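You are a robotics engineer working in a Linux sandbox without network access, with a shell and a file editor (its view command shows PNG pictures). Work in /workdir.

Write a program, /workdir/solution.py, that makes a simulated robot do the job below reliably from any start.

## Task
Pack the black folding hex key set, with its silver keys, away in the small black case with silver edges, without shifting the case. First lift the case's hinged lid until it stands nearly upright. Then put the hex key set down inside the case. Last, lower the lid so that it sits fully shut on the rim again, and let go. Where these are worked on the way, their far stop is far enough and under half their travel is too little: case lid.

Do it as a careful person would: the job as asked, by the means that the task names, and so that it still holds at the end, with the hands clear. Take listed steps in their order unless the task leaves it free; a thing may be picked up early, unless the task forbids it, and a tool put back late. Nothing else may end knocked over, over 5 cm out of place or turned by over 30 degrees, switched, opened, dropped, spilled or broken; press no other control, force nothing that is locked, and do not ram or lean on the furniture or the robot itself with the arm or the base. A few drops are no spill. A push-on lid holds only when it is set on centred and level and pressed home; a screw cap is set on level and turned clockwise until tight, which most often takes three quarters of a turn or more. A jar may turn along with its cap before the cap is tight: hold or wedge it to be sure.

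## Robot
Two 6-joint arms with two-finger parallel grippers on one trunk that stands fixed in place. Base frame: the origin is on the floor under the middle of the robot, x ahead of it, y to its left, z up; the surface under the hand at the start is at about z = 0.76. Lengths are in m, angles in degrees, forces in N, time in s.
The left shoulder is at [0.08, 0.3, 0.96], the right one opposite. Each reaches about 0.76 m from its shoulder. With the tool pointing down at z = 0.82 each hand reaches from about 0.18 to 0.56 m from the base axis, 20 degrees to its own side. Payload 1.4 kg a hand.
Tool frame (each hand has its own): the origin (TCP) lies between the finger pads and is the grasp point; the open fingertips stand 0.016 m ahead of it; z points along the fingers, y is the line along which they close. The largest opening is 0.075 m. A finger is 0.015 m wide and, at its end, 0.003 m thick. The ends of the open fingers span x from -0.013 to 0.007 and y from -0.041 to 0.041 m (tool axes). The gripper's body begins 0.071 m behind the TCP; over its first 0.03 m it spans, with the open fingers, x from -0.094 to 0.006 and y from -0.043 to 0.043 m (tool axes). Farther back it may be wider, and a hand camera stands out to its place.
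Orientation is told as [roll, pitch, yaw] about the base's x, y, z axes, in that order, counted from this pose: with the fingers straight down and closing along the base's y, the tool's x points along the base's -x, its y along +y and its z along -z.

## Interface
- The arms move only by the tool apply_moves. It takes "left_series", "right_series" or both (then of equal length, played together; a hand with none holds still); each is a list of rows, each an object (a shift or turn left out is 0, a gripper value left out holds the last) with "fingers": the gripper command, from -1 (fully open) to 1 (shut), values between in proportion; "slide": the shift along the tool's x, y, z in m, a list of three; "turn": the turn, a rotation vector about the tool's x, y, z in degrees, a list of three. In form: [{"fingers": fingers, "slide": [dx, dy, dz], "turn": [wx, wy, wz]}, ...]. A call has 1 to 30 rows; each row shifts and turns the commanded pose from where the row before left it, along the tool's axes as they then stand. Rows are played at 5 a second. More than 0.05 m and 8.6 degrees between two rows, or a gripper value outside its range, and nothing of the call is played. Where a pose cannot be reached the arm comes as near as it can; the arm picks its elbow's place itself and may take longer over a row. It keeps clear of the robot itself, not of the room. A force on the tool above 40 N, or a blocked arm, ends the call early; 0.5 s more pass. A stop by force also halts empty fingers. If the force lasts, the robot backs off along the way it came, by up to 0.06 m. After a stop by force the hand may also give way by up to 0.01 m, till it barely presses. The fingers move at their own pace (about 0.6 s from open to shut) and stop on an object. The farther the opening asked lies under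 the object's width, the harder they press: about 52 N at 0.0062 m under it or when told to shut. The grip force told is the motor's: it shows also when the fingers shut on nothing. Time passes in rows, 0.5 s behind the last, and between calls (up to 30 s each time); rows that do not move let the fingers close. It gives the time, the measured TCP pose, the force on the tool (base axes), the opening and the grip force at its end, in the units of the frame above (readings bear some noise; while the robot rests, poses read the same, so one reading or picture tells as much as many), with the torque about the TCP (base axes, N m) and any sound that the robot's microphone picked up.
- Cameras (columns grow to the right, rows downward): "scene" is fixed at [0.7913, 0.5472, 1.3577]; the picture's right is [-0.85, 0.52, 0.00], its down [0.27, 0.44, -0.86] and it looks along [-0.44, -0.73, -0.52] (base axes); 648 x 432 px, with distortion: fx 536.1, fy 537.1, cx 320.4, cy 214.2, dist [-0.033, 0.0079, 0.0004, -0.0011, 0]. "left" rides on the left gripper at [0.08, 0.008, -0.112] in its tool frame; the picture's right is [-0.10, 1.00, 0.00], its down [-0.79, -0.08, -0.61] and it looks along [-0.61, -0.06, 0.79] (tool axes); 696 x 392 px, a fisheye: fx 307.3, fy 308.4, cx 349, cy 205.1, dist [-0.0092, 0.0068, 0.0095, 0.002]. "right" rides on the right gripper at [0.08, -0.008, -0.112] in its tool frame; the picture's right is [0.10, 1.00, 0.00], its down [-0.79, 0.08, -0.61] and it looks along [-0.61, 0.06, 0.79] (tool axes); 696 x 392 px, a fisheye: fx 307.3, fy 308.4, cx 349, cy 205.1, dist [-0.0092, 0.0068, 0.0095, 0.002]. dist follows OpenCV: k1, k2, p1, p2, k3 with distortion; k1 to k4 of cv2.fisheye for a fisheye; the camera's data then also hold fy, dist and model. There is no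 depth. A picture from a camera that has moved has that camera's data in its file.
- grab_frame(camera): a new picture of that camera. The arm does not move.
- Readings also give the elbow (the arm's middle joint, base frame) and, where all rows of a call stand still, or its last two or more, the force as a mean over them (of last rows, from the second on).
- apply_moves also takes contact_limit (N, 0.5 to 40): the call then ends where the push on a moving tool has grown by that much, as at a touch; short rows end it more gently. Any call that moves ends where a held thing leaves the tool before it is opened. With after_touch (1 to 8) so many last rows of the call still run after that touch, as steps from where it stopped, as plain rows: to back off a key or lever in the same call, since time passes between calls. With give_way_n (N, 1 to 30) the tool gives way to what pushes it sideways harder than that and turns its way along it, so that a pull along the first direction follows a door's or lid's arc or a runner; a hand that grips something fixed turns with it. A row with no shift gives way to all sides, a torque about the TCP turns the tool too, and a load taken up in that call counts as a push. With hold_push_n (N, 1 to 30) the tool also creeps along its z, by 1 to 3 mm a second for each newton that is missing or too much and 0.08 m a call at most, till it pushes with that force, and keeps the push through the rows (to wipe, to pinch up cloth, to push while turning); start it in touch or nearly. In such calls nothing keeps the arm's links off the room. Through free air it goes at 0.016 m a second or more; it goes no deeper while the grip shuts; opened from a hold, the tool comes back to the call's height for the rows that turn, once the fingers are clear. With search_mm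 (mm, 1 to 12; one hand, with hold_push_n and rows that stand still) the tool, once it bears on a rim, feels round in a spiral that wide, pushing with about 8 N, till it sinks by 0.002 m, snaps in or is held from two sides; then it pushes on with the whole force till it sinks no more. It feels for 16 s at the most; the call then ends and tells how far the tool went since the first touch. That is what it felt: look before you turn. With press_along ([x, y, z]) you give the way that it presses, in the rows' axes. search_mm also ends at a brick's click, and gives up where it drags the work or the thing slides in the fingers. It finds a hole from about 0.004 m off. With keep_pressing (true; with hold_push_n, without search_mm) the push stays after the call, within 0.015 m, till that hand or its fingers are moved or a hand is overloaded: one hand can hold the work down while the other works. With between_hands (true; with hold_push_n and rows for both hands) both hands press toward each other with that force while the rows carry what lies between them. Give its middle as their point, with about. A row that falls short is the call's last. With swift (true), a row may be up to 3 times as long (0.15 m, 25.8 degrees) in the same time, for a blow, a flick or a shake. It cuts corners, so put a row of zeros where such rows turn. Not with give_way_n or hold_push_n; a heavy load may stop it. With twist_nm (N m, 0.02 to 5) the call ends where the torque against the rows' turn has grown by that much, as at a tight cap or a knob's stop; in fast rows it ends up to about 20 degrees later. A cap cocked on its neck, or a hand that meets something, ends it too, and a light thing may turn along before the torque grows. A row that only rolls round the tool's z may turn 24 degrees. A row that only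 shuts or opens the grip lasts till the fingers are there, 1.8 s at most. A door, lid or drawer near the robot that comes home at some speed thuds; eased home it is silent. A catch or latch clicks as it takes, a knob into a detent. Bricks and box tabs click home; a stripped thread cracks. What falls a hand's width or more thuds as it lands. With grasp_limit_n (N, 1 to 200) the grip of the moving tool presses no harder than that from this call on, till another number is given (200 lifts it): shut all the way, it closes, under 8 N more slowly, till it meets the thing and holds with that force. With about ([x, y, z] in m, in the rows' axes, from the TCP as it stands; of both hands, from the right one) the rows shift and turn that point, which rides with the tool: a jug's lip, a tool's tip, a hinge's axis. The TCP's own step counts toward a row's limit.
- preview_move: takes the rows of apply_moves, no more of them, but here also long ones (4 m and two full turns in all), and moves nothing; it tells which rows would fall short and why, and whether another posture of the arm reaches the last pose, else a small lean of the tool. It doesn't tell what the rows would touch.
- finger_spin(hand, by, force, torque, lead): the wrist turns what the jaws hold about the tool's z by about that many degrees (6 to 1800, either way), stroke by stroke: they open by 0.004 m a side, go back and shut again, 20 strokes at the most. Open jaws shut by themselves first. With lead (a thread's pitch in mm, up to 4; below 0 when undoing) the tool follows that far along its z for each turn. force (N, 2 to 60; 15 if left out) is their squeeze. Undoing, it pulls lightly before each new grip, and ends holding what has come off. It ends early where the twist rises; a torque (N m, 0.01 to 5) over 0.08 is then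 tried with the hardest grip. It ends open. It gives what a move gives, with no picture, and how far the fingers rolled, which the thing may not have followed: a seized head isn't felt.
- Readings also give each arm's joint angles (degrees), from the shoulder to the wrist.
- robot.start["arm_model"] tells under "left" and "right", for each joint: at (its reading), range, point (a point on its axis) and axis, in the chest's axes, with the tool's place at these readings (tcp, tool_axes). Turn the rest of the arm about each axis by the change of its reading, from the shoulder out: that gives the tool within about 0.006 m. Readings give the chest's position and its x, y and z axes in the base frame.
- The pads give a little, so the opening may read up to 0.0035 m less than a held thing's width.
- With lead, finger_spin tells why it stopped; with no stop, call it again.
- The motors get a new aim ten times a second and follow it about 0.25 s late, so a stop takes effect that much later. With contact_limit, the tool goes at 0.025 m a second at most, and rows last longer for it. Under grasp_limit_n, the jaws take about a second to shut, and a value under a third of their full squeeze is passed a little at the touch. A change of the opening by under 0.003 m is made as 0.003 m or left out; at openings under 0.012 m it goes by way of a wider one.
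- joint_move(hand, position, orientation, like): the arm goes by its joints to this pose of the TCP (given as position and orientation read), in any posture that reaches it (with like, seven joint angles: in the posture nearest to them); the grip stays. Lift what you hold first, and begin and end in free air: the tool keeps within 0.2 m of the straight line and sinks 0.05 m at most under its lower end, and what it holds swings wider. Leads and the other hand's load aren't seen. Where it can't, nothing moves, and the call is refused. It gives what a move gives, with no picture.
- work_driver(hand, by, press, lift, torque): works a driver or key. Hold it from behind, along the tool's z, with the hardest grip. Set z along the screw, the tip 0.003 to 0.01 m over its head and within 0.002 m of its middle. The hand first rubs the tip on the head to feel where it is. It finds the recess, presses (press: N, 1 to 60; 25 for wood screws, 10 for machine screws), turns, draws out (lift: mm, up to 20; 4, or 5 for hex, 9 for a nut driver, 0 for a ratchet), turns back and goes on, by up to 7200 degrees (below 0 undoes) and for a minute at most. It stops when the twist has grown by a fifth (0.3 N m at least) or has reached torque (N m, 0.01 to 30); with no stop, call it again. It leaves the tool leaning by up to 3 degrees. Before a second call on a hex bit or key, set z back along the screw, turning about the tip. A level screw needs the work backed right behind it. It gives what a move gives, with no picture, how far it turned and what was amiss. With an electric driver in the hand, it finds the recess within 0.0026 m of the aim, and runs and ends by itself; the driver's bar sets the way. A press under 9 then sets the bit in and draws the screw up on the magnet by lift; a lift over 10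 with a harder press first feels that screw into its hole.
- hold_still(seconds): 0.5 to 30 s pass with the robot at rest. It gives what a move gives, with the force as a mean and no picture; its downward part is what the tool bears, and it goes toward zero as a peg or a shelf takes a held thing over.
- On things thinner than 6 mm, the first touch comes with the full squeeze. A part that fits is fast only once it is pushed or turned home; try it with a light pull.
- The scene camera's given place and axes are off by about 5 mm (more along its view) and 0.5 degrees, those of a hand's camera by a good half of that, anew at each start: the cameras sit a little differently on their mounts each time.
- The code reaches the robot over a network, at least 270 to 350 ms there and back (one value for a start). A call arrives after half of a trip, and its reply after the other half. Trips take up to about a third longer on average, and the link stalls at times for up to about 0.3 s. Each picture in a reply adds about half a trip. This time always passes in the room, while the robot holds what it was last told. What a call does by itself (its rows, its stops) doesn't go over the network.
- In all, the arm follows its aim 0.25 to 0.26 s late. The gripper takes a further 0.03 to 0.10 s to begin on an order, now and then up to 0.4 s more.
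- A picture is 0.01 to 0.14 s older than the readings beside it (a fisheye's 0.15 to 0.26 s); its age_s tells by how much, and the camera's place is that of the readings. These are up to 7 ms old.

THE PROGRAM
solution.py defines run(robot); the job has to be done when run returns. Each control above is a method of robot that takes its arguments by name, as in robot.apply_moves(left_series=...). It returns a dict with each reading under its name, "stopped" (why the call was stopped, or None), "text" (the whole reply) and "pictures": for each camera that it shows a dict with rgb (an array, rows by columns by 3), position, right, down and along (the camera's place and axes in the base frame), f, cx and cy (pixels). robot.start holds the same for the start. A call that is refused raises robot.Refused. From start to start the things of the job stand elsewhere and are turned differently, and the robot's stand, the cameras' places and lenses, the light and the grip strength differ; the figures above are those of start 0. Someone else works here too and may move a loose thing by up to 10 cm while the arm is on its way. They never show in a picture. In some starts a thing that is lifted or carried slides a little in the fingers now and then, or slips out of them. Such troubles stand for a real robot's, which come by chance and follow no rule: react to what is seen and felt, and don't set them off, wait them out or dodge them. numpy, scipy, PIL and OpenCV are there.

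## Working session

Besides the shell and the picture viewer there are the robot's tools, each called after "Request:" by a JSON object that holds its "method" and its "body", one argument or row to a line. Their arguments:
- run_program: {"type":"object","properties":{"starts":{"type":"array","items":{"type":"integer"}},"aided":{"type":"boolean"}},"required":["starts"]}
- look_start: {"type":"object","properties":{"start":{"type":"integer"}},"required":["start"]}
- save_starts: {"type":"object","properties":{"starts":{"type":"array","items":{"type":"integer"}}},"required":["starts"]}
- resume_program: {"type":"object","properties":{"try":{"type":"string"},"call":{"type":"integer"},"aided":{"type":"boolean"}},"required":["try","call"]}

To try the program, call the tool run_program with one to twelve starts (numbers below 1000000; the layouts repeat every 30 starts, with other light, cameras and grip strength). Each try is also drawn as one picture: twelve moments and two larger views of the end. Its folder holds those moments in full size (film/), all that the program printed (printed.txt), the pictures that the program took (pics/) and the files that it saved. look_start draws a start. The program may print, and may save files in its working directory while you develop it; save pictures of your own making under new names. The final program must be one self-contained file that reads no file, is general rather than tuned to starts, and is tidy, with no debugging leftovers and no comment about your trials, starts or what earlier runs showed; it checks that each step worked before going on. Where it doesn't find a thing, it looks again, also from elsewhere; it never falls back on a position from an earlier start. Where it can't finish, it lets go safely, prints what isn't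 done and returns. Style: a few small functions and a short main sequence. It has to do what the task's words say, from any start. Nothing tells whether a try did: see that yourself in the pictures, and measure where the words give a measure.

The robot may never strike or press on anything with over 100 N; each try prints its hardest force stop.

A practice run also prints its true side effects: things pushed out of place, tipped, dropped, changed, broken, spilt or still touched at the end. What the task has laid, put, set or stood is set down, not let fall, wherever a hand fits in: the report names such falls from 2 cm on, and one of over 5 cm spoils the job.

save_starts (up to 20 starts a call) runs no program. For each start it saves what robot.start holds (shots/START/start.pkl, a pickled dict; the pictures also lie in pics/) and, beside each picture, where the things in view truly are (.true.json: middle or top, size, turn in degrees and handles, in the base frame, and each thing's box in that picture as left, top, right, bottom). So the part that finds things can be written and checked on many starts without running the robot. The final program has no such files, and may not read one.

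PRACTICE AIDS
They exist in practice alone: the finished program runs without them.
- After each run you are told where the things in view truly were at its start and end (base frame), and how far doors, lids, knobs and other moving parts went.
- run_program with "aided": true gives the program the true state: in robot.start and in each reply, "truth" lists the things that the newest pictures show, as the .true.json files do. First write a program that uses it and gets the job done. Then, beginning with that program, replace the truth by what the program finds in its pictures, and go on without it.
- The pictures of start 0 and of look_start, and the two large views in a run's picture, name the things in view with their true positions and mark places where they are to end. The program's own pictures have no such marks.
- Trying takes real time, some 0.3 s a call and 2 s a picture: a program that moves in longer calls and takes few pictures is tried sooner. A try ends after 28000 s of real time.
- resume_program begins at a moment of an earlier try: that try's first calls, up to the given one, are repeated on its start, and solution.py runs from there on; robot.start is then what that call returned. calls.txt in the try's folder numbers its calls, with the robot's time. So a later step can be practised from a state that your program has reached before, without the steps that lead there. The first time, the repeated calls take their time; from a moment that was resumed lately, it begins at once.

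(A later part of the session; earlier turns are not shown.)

View /workdir/viz/stage.png

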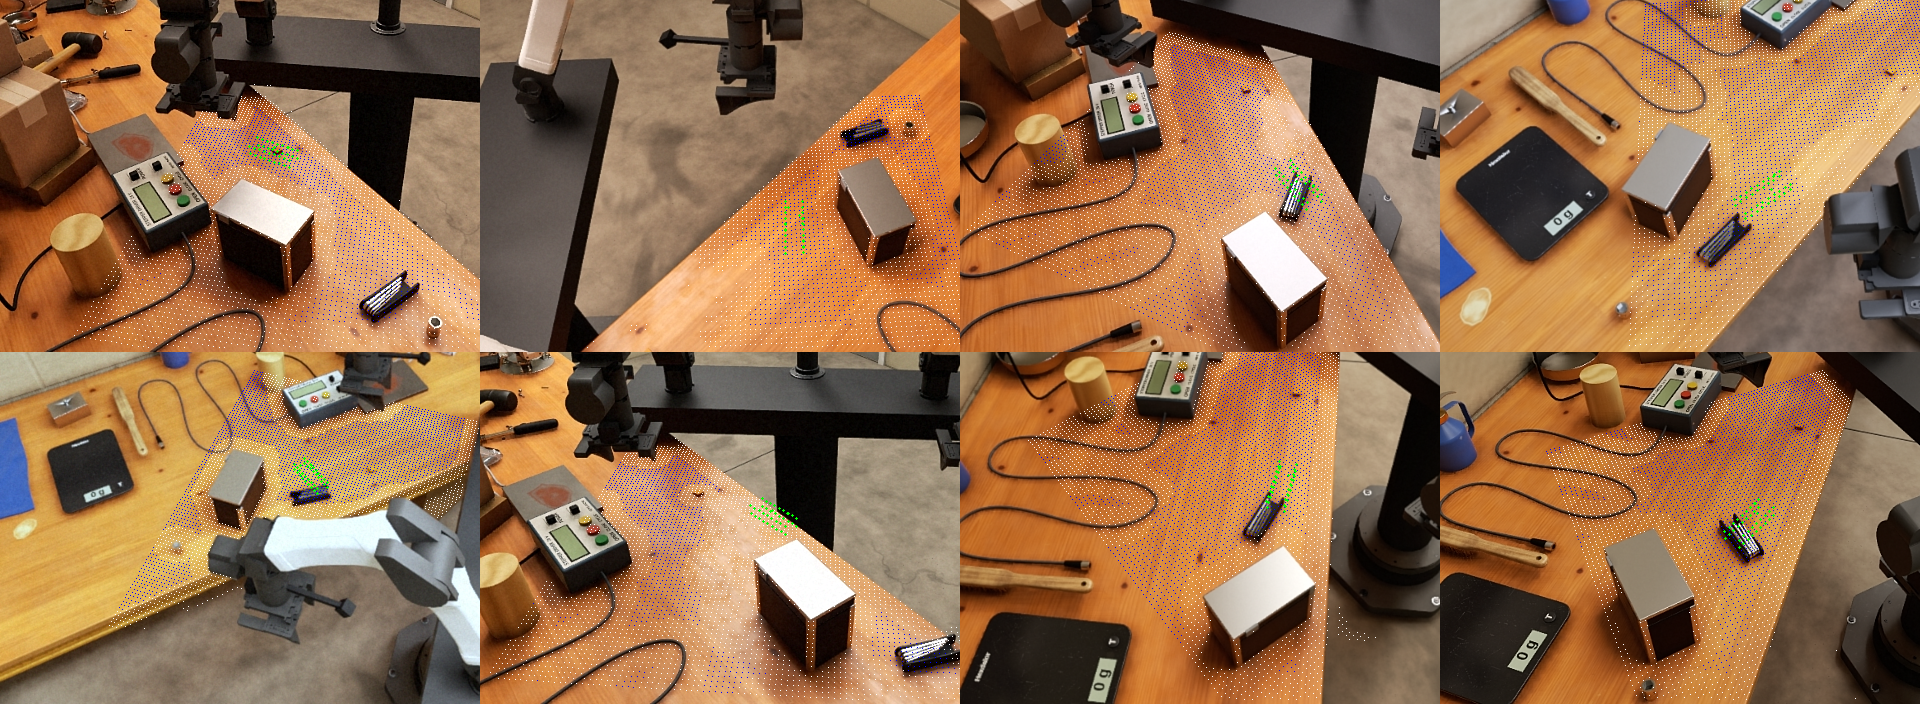

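```bash
cd /workdir; ls dev; wc -l dev/p?.py dev/d1.py; cat dev/p1.py
```

```text
arm.py
build.py
common.py
d1.py
dbg.py
dims0.pkl
dims1.pkl
e1.py
e2.py
e3.py
e4.py
find.py
fing.pkl
fing2.pkl
jl.py
jl2.py
kin.py
lay.py
lib0.py
models.py
mont.py
old
ov.py
p1.py
p2.py
p3.py
p4.py
sl.py
t1.pkl
t1.py
t10.py
t11.py
t12.py
t13.py
t14.py
t15.py
t16.py
t17.py
t18.py
t19.py
t2.py
t20.py
t3.py
t4.py
t5.py
t6.py
t7.py
t8.py
t9.py
tiles.py
vis.py
x1.py
x2.py
  331 dev/p1.py
  215 dev/p2.py
  256 dev/p3.py
  224 dev/p4.py
  100 dev/d1.py
 1126 total
"""Opens the small case, sets the hex key set down inside it and shuts the lid.

Things are found by fitting edge models to the pictures. Each contact is planned for the hand that reaches it best,
measured again with that hand's camera just before the touch, and checked afterwards.
"""
import cv2
import numpy as np
from numpy.linalg import inv, norm
from scipy.linalg import eigvalsh
from scipy.ndimage import distance_transform_edt, map_coordinates
from scipy.spatial import ConvexHull
from scipy.spatial.transform import Rotation

X, Y, Z = np.eye(3)
TABLE, CLUTTER = 0.76, 0.83
RANDOM = np.random.default_rng(0)


class Setback(Exception):
    """One attempt at a step went wrong; the step can be tried again."""


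class Unfinished(Exception):
    """The job cannot be completed."""


# ---------------------------------------------------------------- geometry

def unit(v):
    return v / (norm(v, axis=-1, keepdims=True) + 1e-12)


def rot(axis, degrees=1.0):
    v = np.asarray(axis, float) * np.asarray(degrees, float)[..., None]
    return Rotation.from_rotvec(v.reshape(-1, 3), degrees=True).as_matrix().reshape(v.shape + (3,))


def turn_of(R):
    return Rotation.from_matrix(R).as_rotvec(degrees=True)


def frame(R=np.eye(3), p=(0, 0, 0)):
    R, p = np.asarray(R), np.asarray(p)
    T = np.zeros(np.broadcast_shapes(R.shape[:-2], p.shape[:-1]) + (4, 4))
    T[..., :3, :3], T[..., :3, 3], T[..., 3, 3] = R, p, 1
    return T


def shift(p):
    return frame(p=p)


def about(R, point):
    return frame(R, point - R @ point)


def place(T, points):
    return points @ np.swapaxes(T[..., :3, :3], -1, -2) + T[..., None, :3, 3]


def grid(*axes):
    return np.stack(np.meshgrid(*axes, indexing='ij'), -1).reshape(-1, len(axes)).astype(float)


def over(value):
    return np.maximum(value, 0)


def on_top(points):
    return (np.abs(points[..., :2] - [0.525, 0]) < [0.325, 0.45]).all(-1)


def cheapest(cost, low, high, count):
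    """The numbers between low and high with the least cost: random samples, then ever closer ones round the best."""
    low, high = np.array(low, float), np.array(high, float)
    x = RANDOM.uniform(low, high, (count, len(low)))
    for spread in (0.1, 0.06, 0.04, 0.02, 0.01, 0.005, 0):
        costs = np.concatenate([cost(part) for part in np.array_split(x, len(x) // 2000 + 1)])
        best = x[costs.argsort()[:count // 100]]
        noise = RANDOM.normal(0, spread, (20 * len(best), len(low))) * (high - low)
        x = np.r_[best, np.clip(np.repeat(best, 20, 0) + noise, low, high)]
    return costs.min(), best[0]


def around(x, low, high):
    """Narrow bounds round the numbers x, within the wide ones."""
    reach = 0.04 * np.subtract(high, low)
    return np.maximum(x - reach, low), np.minimum(x + reach, high)


# ---------------------------------------------------------------- edge models in pictures

AIR, BLACK, METAL, GREY, HIDDEN = range(5)


class Solid:
    """A convex part: its bounding planes, and points and directions along its edges."""

    def __init__(self, look, *corners):
        corners = np.concatenate(corners)
        self.look, self.planes = look, np.unique(ConvexHull(corners).equations.round(6), axis=0)
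        on = np.abs(corners @ self.planes[:, :3].T + self.planes[:, 3]) < 1e-5
        points, along = [], []
        for i, j in zip(*np.nonzero(np.triu(on.astype(int) @ on.T >= 2, 1))):
            edge = corners[j] - corners[i]
            n = int(norm(edge) / 0.004) + 1
            points += [corners[i] + edge * (k + 0.5) / n for k in range(n)]
            along += [unit(edge)] * n
        self.points, self.along = np.array(points), np.array(along)

    def hit(self, origin, rays):
        """How far along each ray the part is met (9 where it is missed), and how squarely."""
        slope = rays @ self.planes[:, :3].T + 1e-12
        t = -(self.planes[:, :3] @ origin + self.planes[:, 3]) / slope
        enter, leave = np.where(slope < 0, t, 0), np.where(slope > 0, t, 9).min(1)
        face = np.arange(len(rays)), enter.argmax(1)
        return np.where(enter[face] < leave, enter[face], 9), -slope[face] / norm(rays, axis=1)


class Picture:
    """A picture as two planes: red, in which black parts stand out, and red less blue, in which grey ones do."""

    def __init__(self, data):
        self.data = data
        self.pose = frame(np.stack([data[k] for k in ('right', 'down', 'along')], 1), data['position'])
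        rgb = cv2.GaussianBlur(data['rgb'].astype(np.float32), (0, 0), 0.7)
        self.planes = red, warm = np.stack([rgb[..., 0], over(rgb[..., 0] - rgb[..., 2])])
        self.wood = ((warm > 0.25 * red) & (red > 0.5 * np.median(red))).astype(np.float32)

    @property
    def eye(self):
        return self.pose[:3, 3]

    def pixel(self, points):
        x, y, z = np.moveaxis((points - self.eye) @ self.pose[:3, :3], -1, 0)
        c, r = self.data, np.hypot(x, y) + 1e-9
        if c['model'] == 'fisheye':
            a, terms = np.minimum(np.arctan2(r, z), 1.5), c['dist']
        else:
            a, terms = np.minimum(r / np.maximum(z, 1e-6), 1.5), c['dist'][:2]
        scale = a * np.polyval([*terms[::-1], 1], a * a) / r
        return np.stack([c['cx'] + c['f'] * x * scale, c['cy'] + c['fy'] * y * scale], -1)

    def inside(self, uv):
        c = self.data
        framed = ((uv > 3) & (uv < np.array(c['rgb'].shape[1::-1]) - 4)).all(-1)
        return framed & (np.hypot(uv[..., 0] - c['cx'], uv[..., 1] - c['cy']) < 1.08 * c['f'])

    def shows(self, marked, points):
        """Which points fall on marked pixels."""
        uv = self.pixel(points)
        return self.inside(uv) & (map_coordinates(marked, uv.T[::-1], order=0) > 0)

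    def covered(self, points, scene):
        """Which points lie in or behind the solids of a scene."""
        rays = points - self.eye
        return np.any([rays[:, 0] > 9] + [s.hit(place(inv(T), self.eye)[0], rays @ T[:3, :3])[0] < 1 for solids, T in scene for s in solids], 0)

    def value(self, plane, uv, order=1):
        return map_coordinates(self.planes, np.broadcast_arrays(plane, uv[..., 1], uv[..., 0]), order=order, mode='nearest')


class Outline:
    """The edges of a scene, a list of (solids, pose), that show in a picture as a step from dark to light.

    Black faces count unless they are seen so flat that they mirror; grey ones count against the wooden top.
    """

    def __init__(self, pic, scene, count=9999):
        parts = [(g, s, T, inv(T)) for g, (solids, T) in enumerate(scene) for s in solids]
        drawn = [part for part in parts if part[1].look != HIDDEN]
        group = np.concatenate([[g] * len(s.points) for g, s, _, _ in drawn])
        rays = np.concatenate([place(T, s.points) for _, s, T, _ in drawn]) - pic.eye
        along = np.concatenate([s.along @ T[:3, :3].T for _, s, T, _ in drawn])
        reach = norm(rays, axis=1)
        across = unit(np.cross(along, rays)) * reach[:, None] / pic.data['f']
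        fan = np.concatenate([rays + k * across for k in (-1.7, -0.3, 0.3, 1.7, 0)])
        hits = np.array([s.hit(place(back, pic.eye)[0], fan @ back[:3, :3].T) for _, s, _, back in parts])
        first = hits[:, 0].argmin(0)
        (depth, square), first = hits[first, :, np.arange(len(fan))].T.reshape(2, 5, -1), first.reshape(5, -1)
        behind = pic.eye + rays * (TABLE - pic.eye[2]) / np.minimum(rays[:, 2:], -1e-6)
        looks = np.where(depth < 9, np.array([s.look for _, s, _, _ in parts])[first], AIR)[:4]
        black = (looks[1:3] == BLACK).any(0)
        dark = looks == np.where(black, BLACK, GREY)
        shown = (dark[0] == dark[1]) & (dark[1] != dark[2]) & (dark[2] == dark[3])
        shown &= np.where(black, np.where(dark[1], square[0], square[3]) > 0.2, (looks == AIR).any(0) & on_top(behind))
        shown &= (looks != HIDDEN).all(0) & (depth[4] > 1 - 0.002 / reach) & pic.inside(pic.pixel(rays + pic.eye))
        shown &= shown.cumsum() % max(1, shown.sum() // count) == 0
        ends = pic.eye + np.stack([rays, rays + across * np.where(dark[1], 1, -1)[:, None]], 1)
        self.pic, self.plane, self.size = pic, np.where(black, 0, 1)[shown], shown.sum()
        self.local = [place(inv(T), ends[shown & (group == g)].reshape(-1, 3)) for g, (_, T) in enumerate(scene)]

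    def pixels(self, scene):
        """Where the edges lie for other poses of the scene, and the way to their lighter side."""
        uv = self.pic.pixel(np.concatenate([place(T, p) for (_, T), p in zip(scene, self.local) if len(p)], -2))
        return uv[..., ::2, :], unit(uv[..., 1::2, :] - uv[..., ::2, :])

    def contrast(self, scene, *steps):
        uv, normal = self.pixels(scene)
        dark, light = (np.stack([self.pic.value(self.plane, uv + side * k * normal, 0) for k in steps]) for side in (-1, 1))
        return (np.clip((light - dark) / (light + dark + 25), -0.2, 0.5) * self.pic.inside(uv)).mean((0, -1))

    def offsets(self, uv, normal, span):
        """For each edge point: how far along its normal the picture's step lies, and how clear it is."""
        t = np.arange(-span - 2, span + 2.1, 0.5)
        line = self.pic.value(self.plane[:, None], uv[:, None] + t[:, None] * normal[:, None])
        rise, level, t = line[:, 4:] - line[:, :-4], line[:, 4:] + line[:, :-4] + 25, t[3:-3]
        peak = (rise[:, 1:-1] >= rise[:, :-2]) & (rise[:, 1:-1] >= rise[:, 2:])
        clear = np.minimum(rise / level, 0.3)[:, 1:-1] / 0.3 * peak
        n, i = np.arange(len(uv)), (clear * np.exp(-0.7 * (t / span) ** 2)).argmax(1)
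        a, b, c = rise[n, i], rise[n, i + 1], rise[n, i + 2]
        return t[i] + 0.25 * np.clip((a - c) / (a - 2 * b + c - 1e-6), -1, 1), np.clip(clear[n, i] * 2 - 0.4, 0, 1)


def fit(pic, model, prior, sigma, start, spans):
    """Adjusts the numbers of model(numbers) till its edges lie on the picture's. Gives a score and the numbers.

    The score is the share of edges found; it is low unless they are found in both directions of the picture.
    """
    x, sigma = np.array(start, float), np.asarray(sigma, float)
    for span in spans:
        edges = Outline(pic, model(x))
        if edges.size < 20:
            return 0.0, x
        uv, normal = edges.pixels(model(x))
        offset, clear = edges.offsets(uv, normal, span)
        J = ((edges.pixels(model(x + 0.01 * np.diag(sigma)))[0] - uv) * normal).sum(-1).T * 100
        step, pull = np.zeros(len(x)), (prior - x) / np.where(sigma > 0, sigma, np.inf)
        for scale in (0.6, 0.4, 0.3, 0.3):
            w = 0.3 * clear / (1 + ((offset - J @ step) / (scale * span)) ** 2) ** 2
            step = np.linalg.solve(J.T * w @ J + np.eye(len(x)), J.T * w @ offset + pull)
        x += step * sigma
    found = clear * np.exp(-((offset - J @ step) / 1.5) ** 2)
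    ways = normal.T * np.where(edges.plane, 0.4, 1)
    shares = eigvalsh(ways * found @ normal + 0.5 * np.eye(2), ways @ normal + np.eye(2))
    return float(np.sqrt(shares.prod())), x


def best_fit(pic, model, prior, sigma, starts, spans=(14, 10, 7, 5, 3, 2)):
    return max((fit(pic, model, prior, sigma, x, spans) for x in starts), key=lambda result: result[0])


def peaks(scores, tries, apart, count):
    found = []
    for _ in range(count):
        found.append(tries[scores.argmax()])
        scores = np.where((np.abs(tries - found[-1]) < apart).all(1), -9, scores)
    return found


# ---------------------------------------------------------------- the things
# The case's x runs along the hinge, its y from the front to the hinge; both things have their origin under their middle.

RIM, LID_TOP, FLOOR = 0.09, 0.11, 0.004
HALF = np.array([0.0675, 0.0376])
HINGE = np.array([0, 0.038, RIM])
KEYS_MIDDLE = np.array([0, 0, 0.0095])


def strip(i, j, heights):
    corners = HALF + [(-0.009, 0.0001), (0.0001, -0.009), (0.0018, 0.0018)]
    return Solid(METAL, [(i * x, j * y, z) for x, y in corners for z in heights])


def slab(look, heights, wider=0.0):
    return Solid(look, grid(*np.outer(HALF + wider, [-1, 1]), heights))


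def side_plate(s):
    outline = [(-0.046, 0.003), (-0.043, 0), (0.042, 0), (0.047, 0.005), (0.047, 0.0135), (0.042, 0.0185), (-0.043, 0.0185), (-0.046, 0.0155)]
    return Solid(BLACK, [(x, s * y, z) for x, z in outline for y in (0.0113, 0.0154)])


BODY = [slab(BLACK, (0, RIM + 0.0001))] + [strip(i, j, (0, RIM)) for i in (-1, 1) for j in (-1, 1)]
LID = [slab(BLACK, (RIM - 0.0001, 0.105)), slab(METAL, (0.105, LID_TOP), 0.0003), slab(GREY, (LID_TOP, LID_TOP + 0.0001), 0.0003),
       Solid(GREY, grid((-0.05, -0.03), (-0.0415, -0.0377), (0.1, 0.1127))), strip(-1, -1, (RIM, 0.105)), strip(1, -1, (RIM, 0.105))]
KEYS = [side_plate(-1), side_plate(1), Solid(BLACK, grid((-0.0395, 0.0415), (-0.0144, 0.0144), (0, 0.0025))),
        Solid(METAL, grid([0.0434], (-0.0095, 0.0095), (0.006, 0.0173)), grid([-0.009], [0.0095], (0.0295, 0.0325)),
              grid([-0.029], [-0.0095], (0.02, 0.025)))]


def hinged(angle):
    return about(rot(-X, angle), HINGE)


def rolled(angle):
    """The hex key set as it lies when it is rolled about its long axis."""
    return shift(0.006 * np.abs(np.sin(np.radians(angle)))[..., None] * Z) @ about(rot(X, angle), KEYS_MIDDLE)


class Thing:
    """What is known of a thing. Its angle is that of the lid, or the roll of the hex key set."""

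    def __init__(self, name, parts, size, height, angle_doubt):
        self.name, self.parts, self.size, self.height, self.angle_doubt = name, parts, size, height, angle_doubt
        self.place, self.yaw, self.angle, self.angles, self.may_be = None, 0.0, 0.0, [0], on_top

    @property
    def pose(self):
        return frame(rot(Z, self.yaw), self.place)

    def model(self, pivot, mask):
        """The scene for the numbers: place (3), yaw, the camera's error as a turn about the pivot (3), angle."""
        return lambda x: self.parts(about(rot(x[..., 4:7]), pivot) @ frame(rot(Z, x[..., 3]), x[..., :3]), x[..., 7]) + mask

    def search(self, pic, angle, doubt, mask):
        """Tries every place and yaw where the picture shows something black on the wooden top."""
        model, pitch, turn = self.model(pic.eye, mask), 0.003 + 0.025 * self.size, np.eye(8)[3]
        likely = cv2.erode(pic.planes[0], np.ones((int(self.size * 300),) * 2)) < 0.3 * np.median(pic.planes[0]) + 15
        likely &= cv2.blur(pic.wood, (int(self.size * 1000) + 30,) * 2) > 0.25

        def fitting(x):
            middles = x[:, :3] + 0.3 * self.size * Z
            return pic.shows(likely, middles) & ~pic.covered(middles, mask) & self.may_be(middles)

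        spots = grid(np.arange(0.2, 0.85, pitch), np.arange(-0.45, 0.45, pitch), [TABLE], *[[0]] * 4, [angle])
        spots = spots[fitting(spots)]
        if not len(spots):
            return 0.0, None
        spots[:, 3] = np.degrees(np.arctan2(*(spots[:, :2] - pic.eye[:2]).T[::-1]))
        middle = spots[norm(pic.pixel(spots[:, :3]) - [pic.data['cx'], 0.7 * pic.data['cy']], axis=1).argmin()]
        turns, scores = np.arange(0, 360, 9)[:, None] * turn, []
        for t in turns:
            edges = Outline(pic, model(middle + t), 40)
            scores.append(edges.contrast(model(spots + t), pitch * 550) if edges.size else np.zeros(len(spots)))
        starts = peaks(np.concatenate(scores), np.concatenate(spots + turns[:, None]), [0.02, 0.02, 1, 25, 1, 1, 1, 1], 12)
        sigma = [0.02, 0.02, 0.002, 15, doubt, doubt, doubt, self.angle_doubt * (angle > 0)]
        results = [fit(pic, model, x, sigma, x, (6, 4, 3, 2)) for s in starts for x in (s, s + 180 * turn)]
        return max(((score * fitting(x[None])[0], x) for score, x in results), key=lambda result: result[0])
```

```bash
cd /workdir; cat dev/p2.py
```

```text
# ---------------------------------------------------------------- the arms
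# Joints are base, shoulder, elbow (0 when stretched), wrist pitch, wrist yaw and roll.

UPPER, FORE, LINK, HAND, OFFSET = 0.264, 0.2522, 0.074, 0.1663, 0.044
LOWEST, HIGHEST = np.array([[-100, -60, 12, -84, -84, -113], [100, 110, 140, 84, 84, 113]])
PARKED = np.array([0, -50, 116, 40, 0, 0.0])
WIDE = 0.075
SEEN = 0.47  # the least score of a fit that is believed


def to_joints(root, T):
    """The joint angles for tool poses. Beyond the arm's reach the elbow's angle is negative."""
    x, z = T[..., :3, 0], T[..., :3, 2]
    w = T[..., :3, 3] - OFFSET * x - HAND * z - root
    out = unit(w * [1, 1, 0])
    pitch = np.arctan2(-z[..., 2], (z * out).sum(-1))
    r, h = (w * out).sum(-1) - LINK * np.cos(pitch) - 0.02, w[..., 2] + LINK * np.sin(pitch)
    stretch = (r * r + h * h - UPPER ** 2 - FORE ** 2) / (2 * UPPER * FORE)
    elbow = np.arccos(np.clip(stretch, -1, 1)) - over(stretch - 1)
    shoulder = np.arctan2(r, h) - np.arctan2(FORE * np.sin(elbow), UPPER + FORE * np.cos(elbow))
    down = -np.sin(pitch)[..., None] * out - np.cos(pitch)[..., None] * Z
    yaw = np.arcsin(np.clip((z * np.cross(Z, out)).sum(-1), -1, 1))
    roll = np.arctan2((x * np.cross(z, down)).sum(-1), (x * down).sum(-1))
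    wrist = pitch - shoulder - elbow + np.radians(76.24)
    return np.degrees(np.stack([np.arctan2(w[..., 1], w[..., 0]), shoulder, elbow, wrist, yaw, roll], -1))


def to_pose(root, q):
    base, shoulder, elbow, pitch, yaw, roll = np.moveaxis(q, -1, 0)
    return (frame(rot(Z, base), root) @ frame(rot(Y, shoulder), 0.02 * X) @ frame(rot(Y, elbow), UPPER * Z)
            @ frame(rot(Y, pitch + 13.76), FORE * Z) @ frame(rot(X, -yaw), LINK * Z) @ frame(rot(Z, roll)) @ shift([OFFSET, 0, HAND]))


def strain(q):
    """A cost that is small for easy postures, and 10 or more beyond the joints' limits or with the wrist at the stand."""
    wrist = UPPER * np.exp(1j * np.radians(q[..., 1])) + FORE * np.exp(1j * np.radians(q[..., 1] + q[..., 2]))
    at_stand = 100 * over(np.minimum(0.18 - wrist.imag * np.cos(np.radians(q[..., 0])), -wrist.real))
    beyond = (over(LOWEST - q) + over(q - HIGHEST)).sum(-1) + at_stand
    near = (over(1 - np.minimum(q - LOWEST, HIGHEST - q) / [9, 9, 25, 9, 9, 9]) ** 2).sum(-1)
    return near + 0.2 * (q[..., 4] / 90) ** 2 + 10 * (beyond > 0) + beyond


def stick(q):
    """By how many degrees friction holds each joint back; the shoulder's grows as the arm reaches out."""
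    return np.array([0.19, 0.4 + 0.7 * abs(np.sin(np.radians(q[1]))), 0.42, 0.28, 0.3, 0.25])


def hand_points(gap):
    """Points on the fingers, the gripper's body, its motor and its camera, in the tool's frame."""
    fingers = [(x, s * (gap / 2 + np.interp(-z, [-0.016, 0.015, 0.052], [0.003, 0.007, 0.021])), z)
               for z in np.linspace(0.016, -0.062, 10) for x in np.linspace(0.007, z - 0.024, 2 + int((0.02 - z) / 0.025)) for s in (-1, 1)]
    body = grid(np.linspace(-0.094, 0.006, 5), np.linspace(-0.043, 0.043, 5), (-0.071, -0.1))
    body = body[(np.abs(body[:, 0] + 0.044) > 0.04) | (np.abs(body[:, 1]) > 0.04)]
    motor = np.concatenate(rot(Z, np.arange(0, 360, 45))[:, None] @ grid([0.033], [0], (-0.125, -0.155, -0.19))[..., None])[..., 0] - OFFSET * X
    return np.r_[fingers, body, motor, grid((0.063, 0.105), (-0.025, 0.025), (-0.1, -0.145)), grid((0.02, 0.04), [0], [-0.12])]


FINGER_POINTS = 60  # so many of the hand's points lie on the fingers


def finger(s):
    tip = grid((0.0073, -0.0042), (-s * 0.0004, s * 0.0022), [0.0131])
    middle = grid((0.0078, -0.033), (s * 0.0008, s * 0.0069), [-0.015])
    return [Solid(BLACK, tip, middle), Solid(BLACK, middle, grid((0.0085, -0.075), (s * 0.0008, s * 0.0216), [-0.052]))]


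FINGERS = {s: finger(s) for s in (-1, 1)}
FINGER_MASKS = {s: [Solid(HIDDEN, grid((0.01, -0.012), (-s * 0.003, s * 0.006), [0.018]), grid((0.01, -0.09), (-s * 0.003, s * 0.024), (-0.052, -0.07)))]
                for s in (-1, 1)}
BODY_MASK = [Solid(HIDDEN, grid((-0.1, 0.012), (-0.07, 0.07), (-0.2, -0.045)))]
KEYS_MASK = [Solid(HIDDEN, grid((-0.051, 0.051), (-0.019, 0.019), (-0.003, 0.03)))]
KEYS_POINTS = np.r_[grid(np.linspace(-0.046, 0.046, 9), (-0.0155, 0.0155), (0, 0.019)), [(-0.009, 0.01, 0.033), (-0.03, -0.01, 0.026)]]


class Hand:
    """One arm. It keeps what its camera has shown of its errors: the camera's mount and the twist of the whole hand."""

    def __init__(self, robot, name):
        self.robot, self.name, self.side = robot, name, 1 if name == 'left' else -1
        self.root = np.array(robot.start['chest position']) + [0.06, 0.3 * self.side, 0]
        self.signs, self.zeros = np.array([-self.side, 1, 1, 1, self.side, -self.side]), np.array([0, 0, 13.76, 0, 90, 0])
        self.note(robot.start)
        self.aim, self.bias = self.read, 0  # the commanded joint angles, and what they must lie off the wanted ones
        self.twist, self.doubt = np.eye(3), 3.0
        self.mount = inv(self.pose()) @ Picture(robot.start['pictures'][name]).pose
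        self.given_mount, self.mount_score = self.mount, 0.4
        self.load, self.taken_at = None, None  # while the hex key set is held: its pose in the tool's frame, and the tool's at the pick
        self.way_out = []  # the poses through which it draws back from its present work

    def note(self, reply):
        self.read = (np.delete(reply[self.name + '_joint angles'], 2) - self.zeros) * self.signs
        self.gap = reply[self.name + '_finger_gap']

    def pose(self, q=None):
        T = to_pose(self.root, self.read if q is None else q)
        return frame(self.twist @ T[..., :3, :3], T[..., :3, 3])

    def joints(self, T):
        return to_joints(self.root, frame(self.twist.T @ T[..., :3, :3], T[..., :3, 3]))

    def points(self):
        own = hand_points(self.gap)
        return own if self.load is None else np.r_[own, place(self.load, KEYS_POINTS)]

    def check(self, reply):
        self.note(reply)
        if reply['stopped'] or 'short by' in reply['text']:
            self.aim, self.bias = self.read, 0
            raise Setback(reply['stopped'] or 'the arm fell short')

    def play(self, rows, **options):
        for i in range(0, len(rows), 30):
            self.check(self.robot.apply_moves(**{self.name + '_series': rows[i:i + 30]}, **options))

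    def grip(self, gap, force=200):
        if abs(gap - self.gap) > 0.002:
            self.play([{'fingers': 1 - 2 * gap / WIDE}], grasp_limit_n=force)

    def jump(self, q):
        """Goes by the robot's own joint move, which also makes the commanded pose known exactly; else by rows."""
        T = to_pose(self.root, q)
        angles = Rotation.from_matrix(T[:3, :3] @ rot(Y, 180)).as_euler('xyz', degrees=True)
        like = np.insert(q * self.signs + self.zeros, 2, 0)
        try:
            self.check(self.robot.joint_move(hand=self.name, position=T[:3, 3].tolist(), orientation=angles.tolist(), like=like.tolist()))
            self.aim, self.bias = q, 0
        except self.robot.Refused:
            self.follow([q], 0.02)

    def follow(self, path, pace):
        """Moves through these joint angles, commanding each joint ahead by what its friction holds it back."""
        aims, last, way, rows = [self.aim], self.read, 0, []
        for q in path:
            way = np.clip(way + (q - last) / 0.2, -1, 1)
            count = int(max(norm((self.pose(q) - self.pose(last))[:3, 3]) / pace, norm(q - last) / (200 * pace))) + 1
            aims += list(np.linspace(last, q, count + 1)[1:] + way * stick(q) + self.bias)
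            last = q
        poses = to_pose(self.root, np.array(aims))
        for step in inv(poses[:-1]) @ poses[1:]:
            turn = turn_of(step[:3, :3])
            count = int(max(norm(step[:3, 3]) / 0.049, norm(turn) / 8.5)) + 1
            rows += [{'slide': (step[:3, 3] @ rot(turn, k / count) / count).tolist(), 'turn': (turn / count).tolist()} for k in range(count)]
        self.play(rows)
        self.aim, self.bias = aims[-1], np.clip(self.bias + 0.6 * (last - self.read), -2, 2)

    def move(self, T, pace=0.006, tries=1):
        """Moves straight to a pose; with more tries, corrects what is left."""
        for _ in range(tries):
            now = self.pose()
            share = np.linspace(0, 1, int(norm((T - now)[:3, 3]) / 0.02) + 2)[1:]
            poses = frame(rot(turn_of(T[:3, :3] @ now[:3, :3].T), share) @ now[:3, :3], now[:3, 3] + np.outer(share, (T - now)[:3, 3]))
            self.follow(np.clip(self.joints(poses), LOWEST - 2, HIGHEST + 2), pace)
            if norm((T - self.pose())[:3, 3]) < 0.0017:
                return

    def picture(self):
        """A picture with the camera's pose corrected. Open fingers in it show how the camera sits on its mount."""
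        pic = Picture(self.robot.grab_frame(camera=self.name)['pictures'][self.name])

        def fingers(x):
            T = pic.pose @ inv(self.given_mount) @ shift(x)
            return [(FINGERS[s], T @ shift(s * WIDE / 2 * Y)) for s in (-1, 1)] + [(BODY_MASK, T)]

        if self.gap > WIDE - 0.002:
            score, x = fit(pic, fingers, np.zeros(3), [0.003] * 3, np.zeros(3), (14, 10, 7, 5, 3, 2))
            if score > self.mount_score:
                self.mount_score, self.mount = score, shift(-x) @ self.given_mount
        pic.pose = self.pose() @ self.mount
        return pic

    def mask(self, with_load=True):
        T = self.pose()
        own = [(FINGER_MASKS[s], T @ shift(s * self.gap / 2 * Y)) for s in (-1, 1)] + [(BODY_MASK, T)]
        return own + ([(KEYS_MASK, T @ self.load)] if with_load and self.load is not None else [])

    def look(self, thing, doubt, angles, others=()):
        """Measures a thing that lies about where it is thought to; gives the fit's score, None if it is out of view."""
        pic = self.picture()
        model = thing.model(self.pose()[:3, 3], self.mask() + list(others))
        ray = thing.place + thing.height * Z - pic.eye
        side, steps = unit(np.cross(ray, pic.pose[:3, 1])), np.linspace(-3, 3, 37) * (doubt + norm(ray) * self.doubt / 100)
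        moves = grid(steps, steps, [-self.doubt, 0, self.doubt])
        moves = np.c_[moves[:, :2] @ [side, np.cross(unit(ray), side)], 0 * moves[:, 0], moves[:, 2:] * unit(ray), 0 * moves[:, 0]]
        results = []
        for angle in angles:
            prior = np.r_[thing.place, thing.yaw, 0, 0, 0, angle]
            edges = Outline(pic, model(prior), 80)
            if edges.size >= 30:
                starts = peaks(edges.contrast(model(prior + moves), 3, 8), prior + moves, [doubt] * 3 + [99] * 5, 3)
                sigma = [doubt, doubt, min(doubt, 0.008), 100 * doubt + 0.5] + [self.doubt] * 3 + [thing.angle_doubt * (len(angles) > 1 or angle > 0)]
                results.append(best_fit(pic, model, prior, sigma, starts))
        if not results:
            return None
        score, x = max(results, key=lambda result: result[0])
        if score > SEEN:
            thing.place, thing.yaw, thing.angle = x[:3], x[3], x[7]
            self.twist, self.doubt = rot(-x[4:7]) @ self.twist, 0.6
        return score

    def look_at_load(self):
        """Measures how the hex key set sits between the fingers."""
        pic, T, mask = self.picture(), self.pose(), self.mask(with_load=False)

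        def load(x):
            return shift(x[..., :3]) @ about(rot(x[..., 3:]), 0.007 * Z) @ self.load

        def model(x):
            return [(KEYS, T @ load(x))] + mask

        starts = grid((-0.006, 0, 0.006), [0], [0], [0], (-24, -12, 0, 12, 24), [0])
        score, x = best_fit(pic, model, np.zeros(6), [0.006, 0.0007, 0.004, 1.5, 12, 1], starts)
        if score > 0.35:
            self.load = load(x)
```

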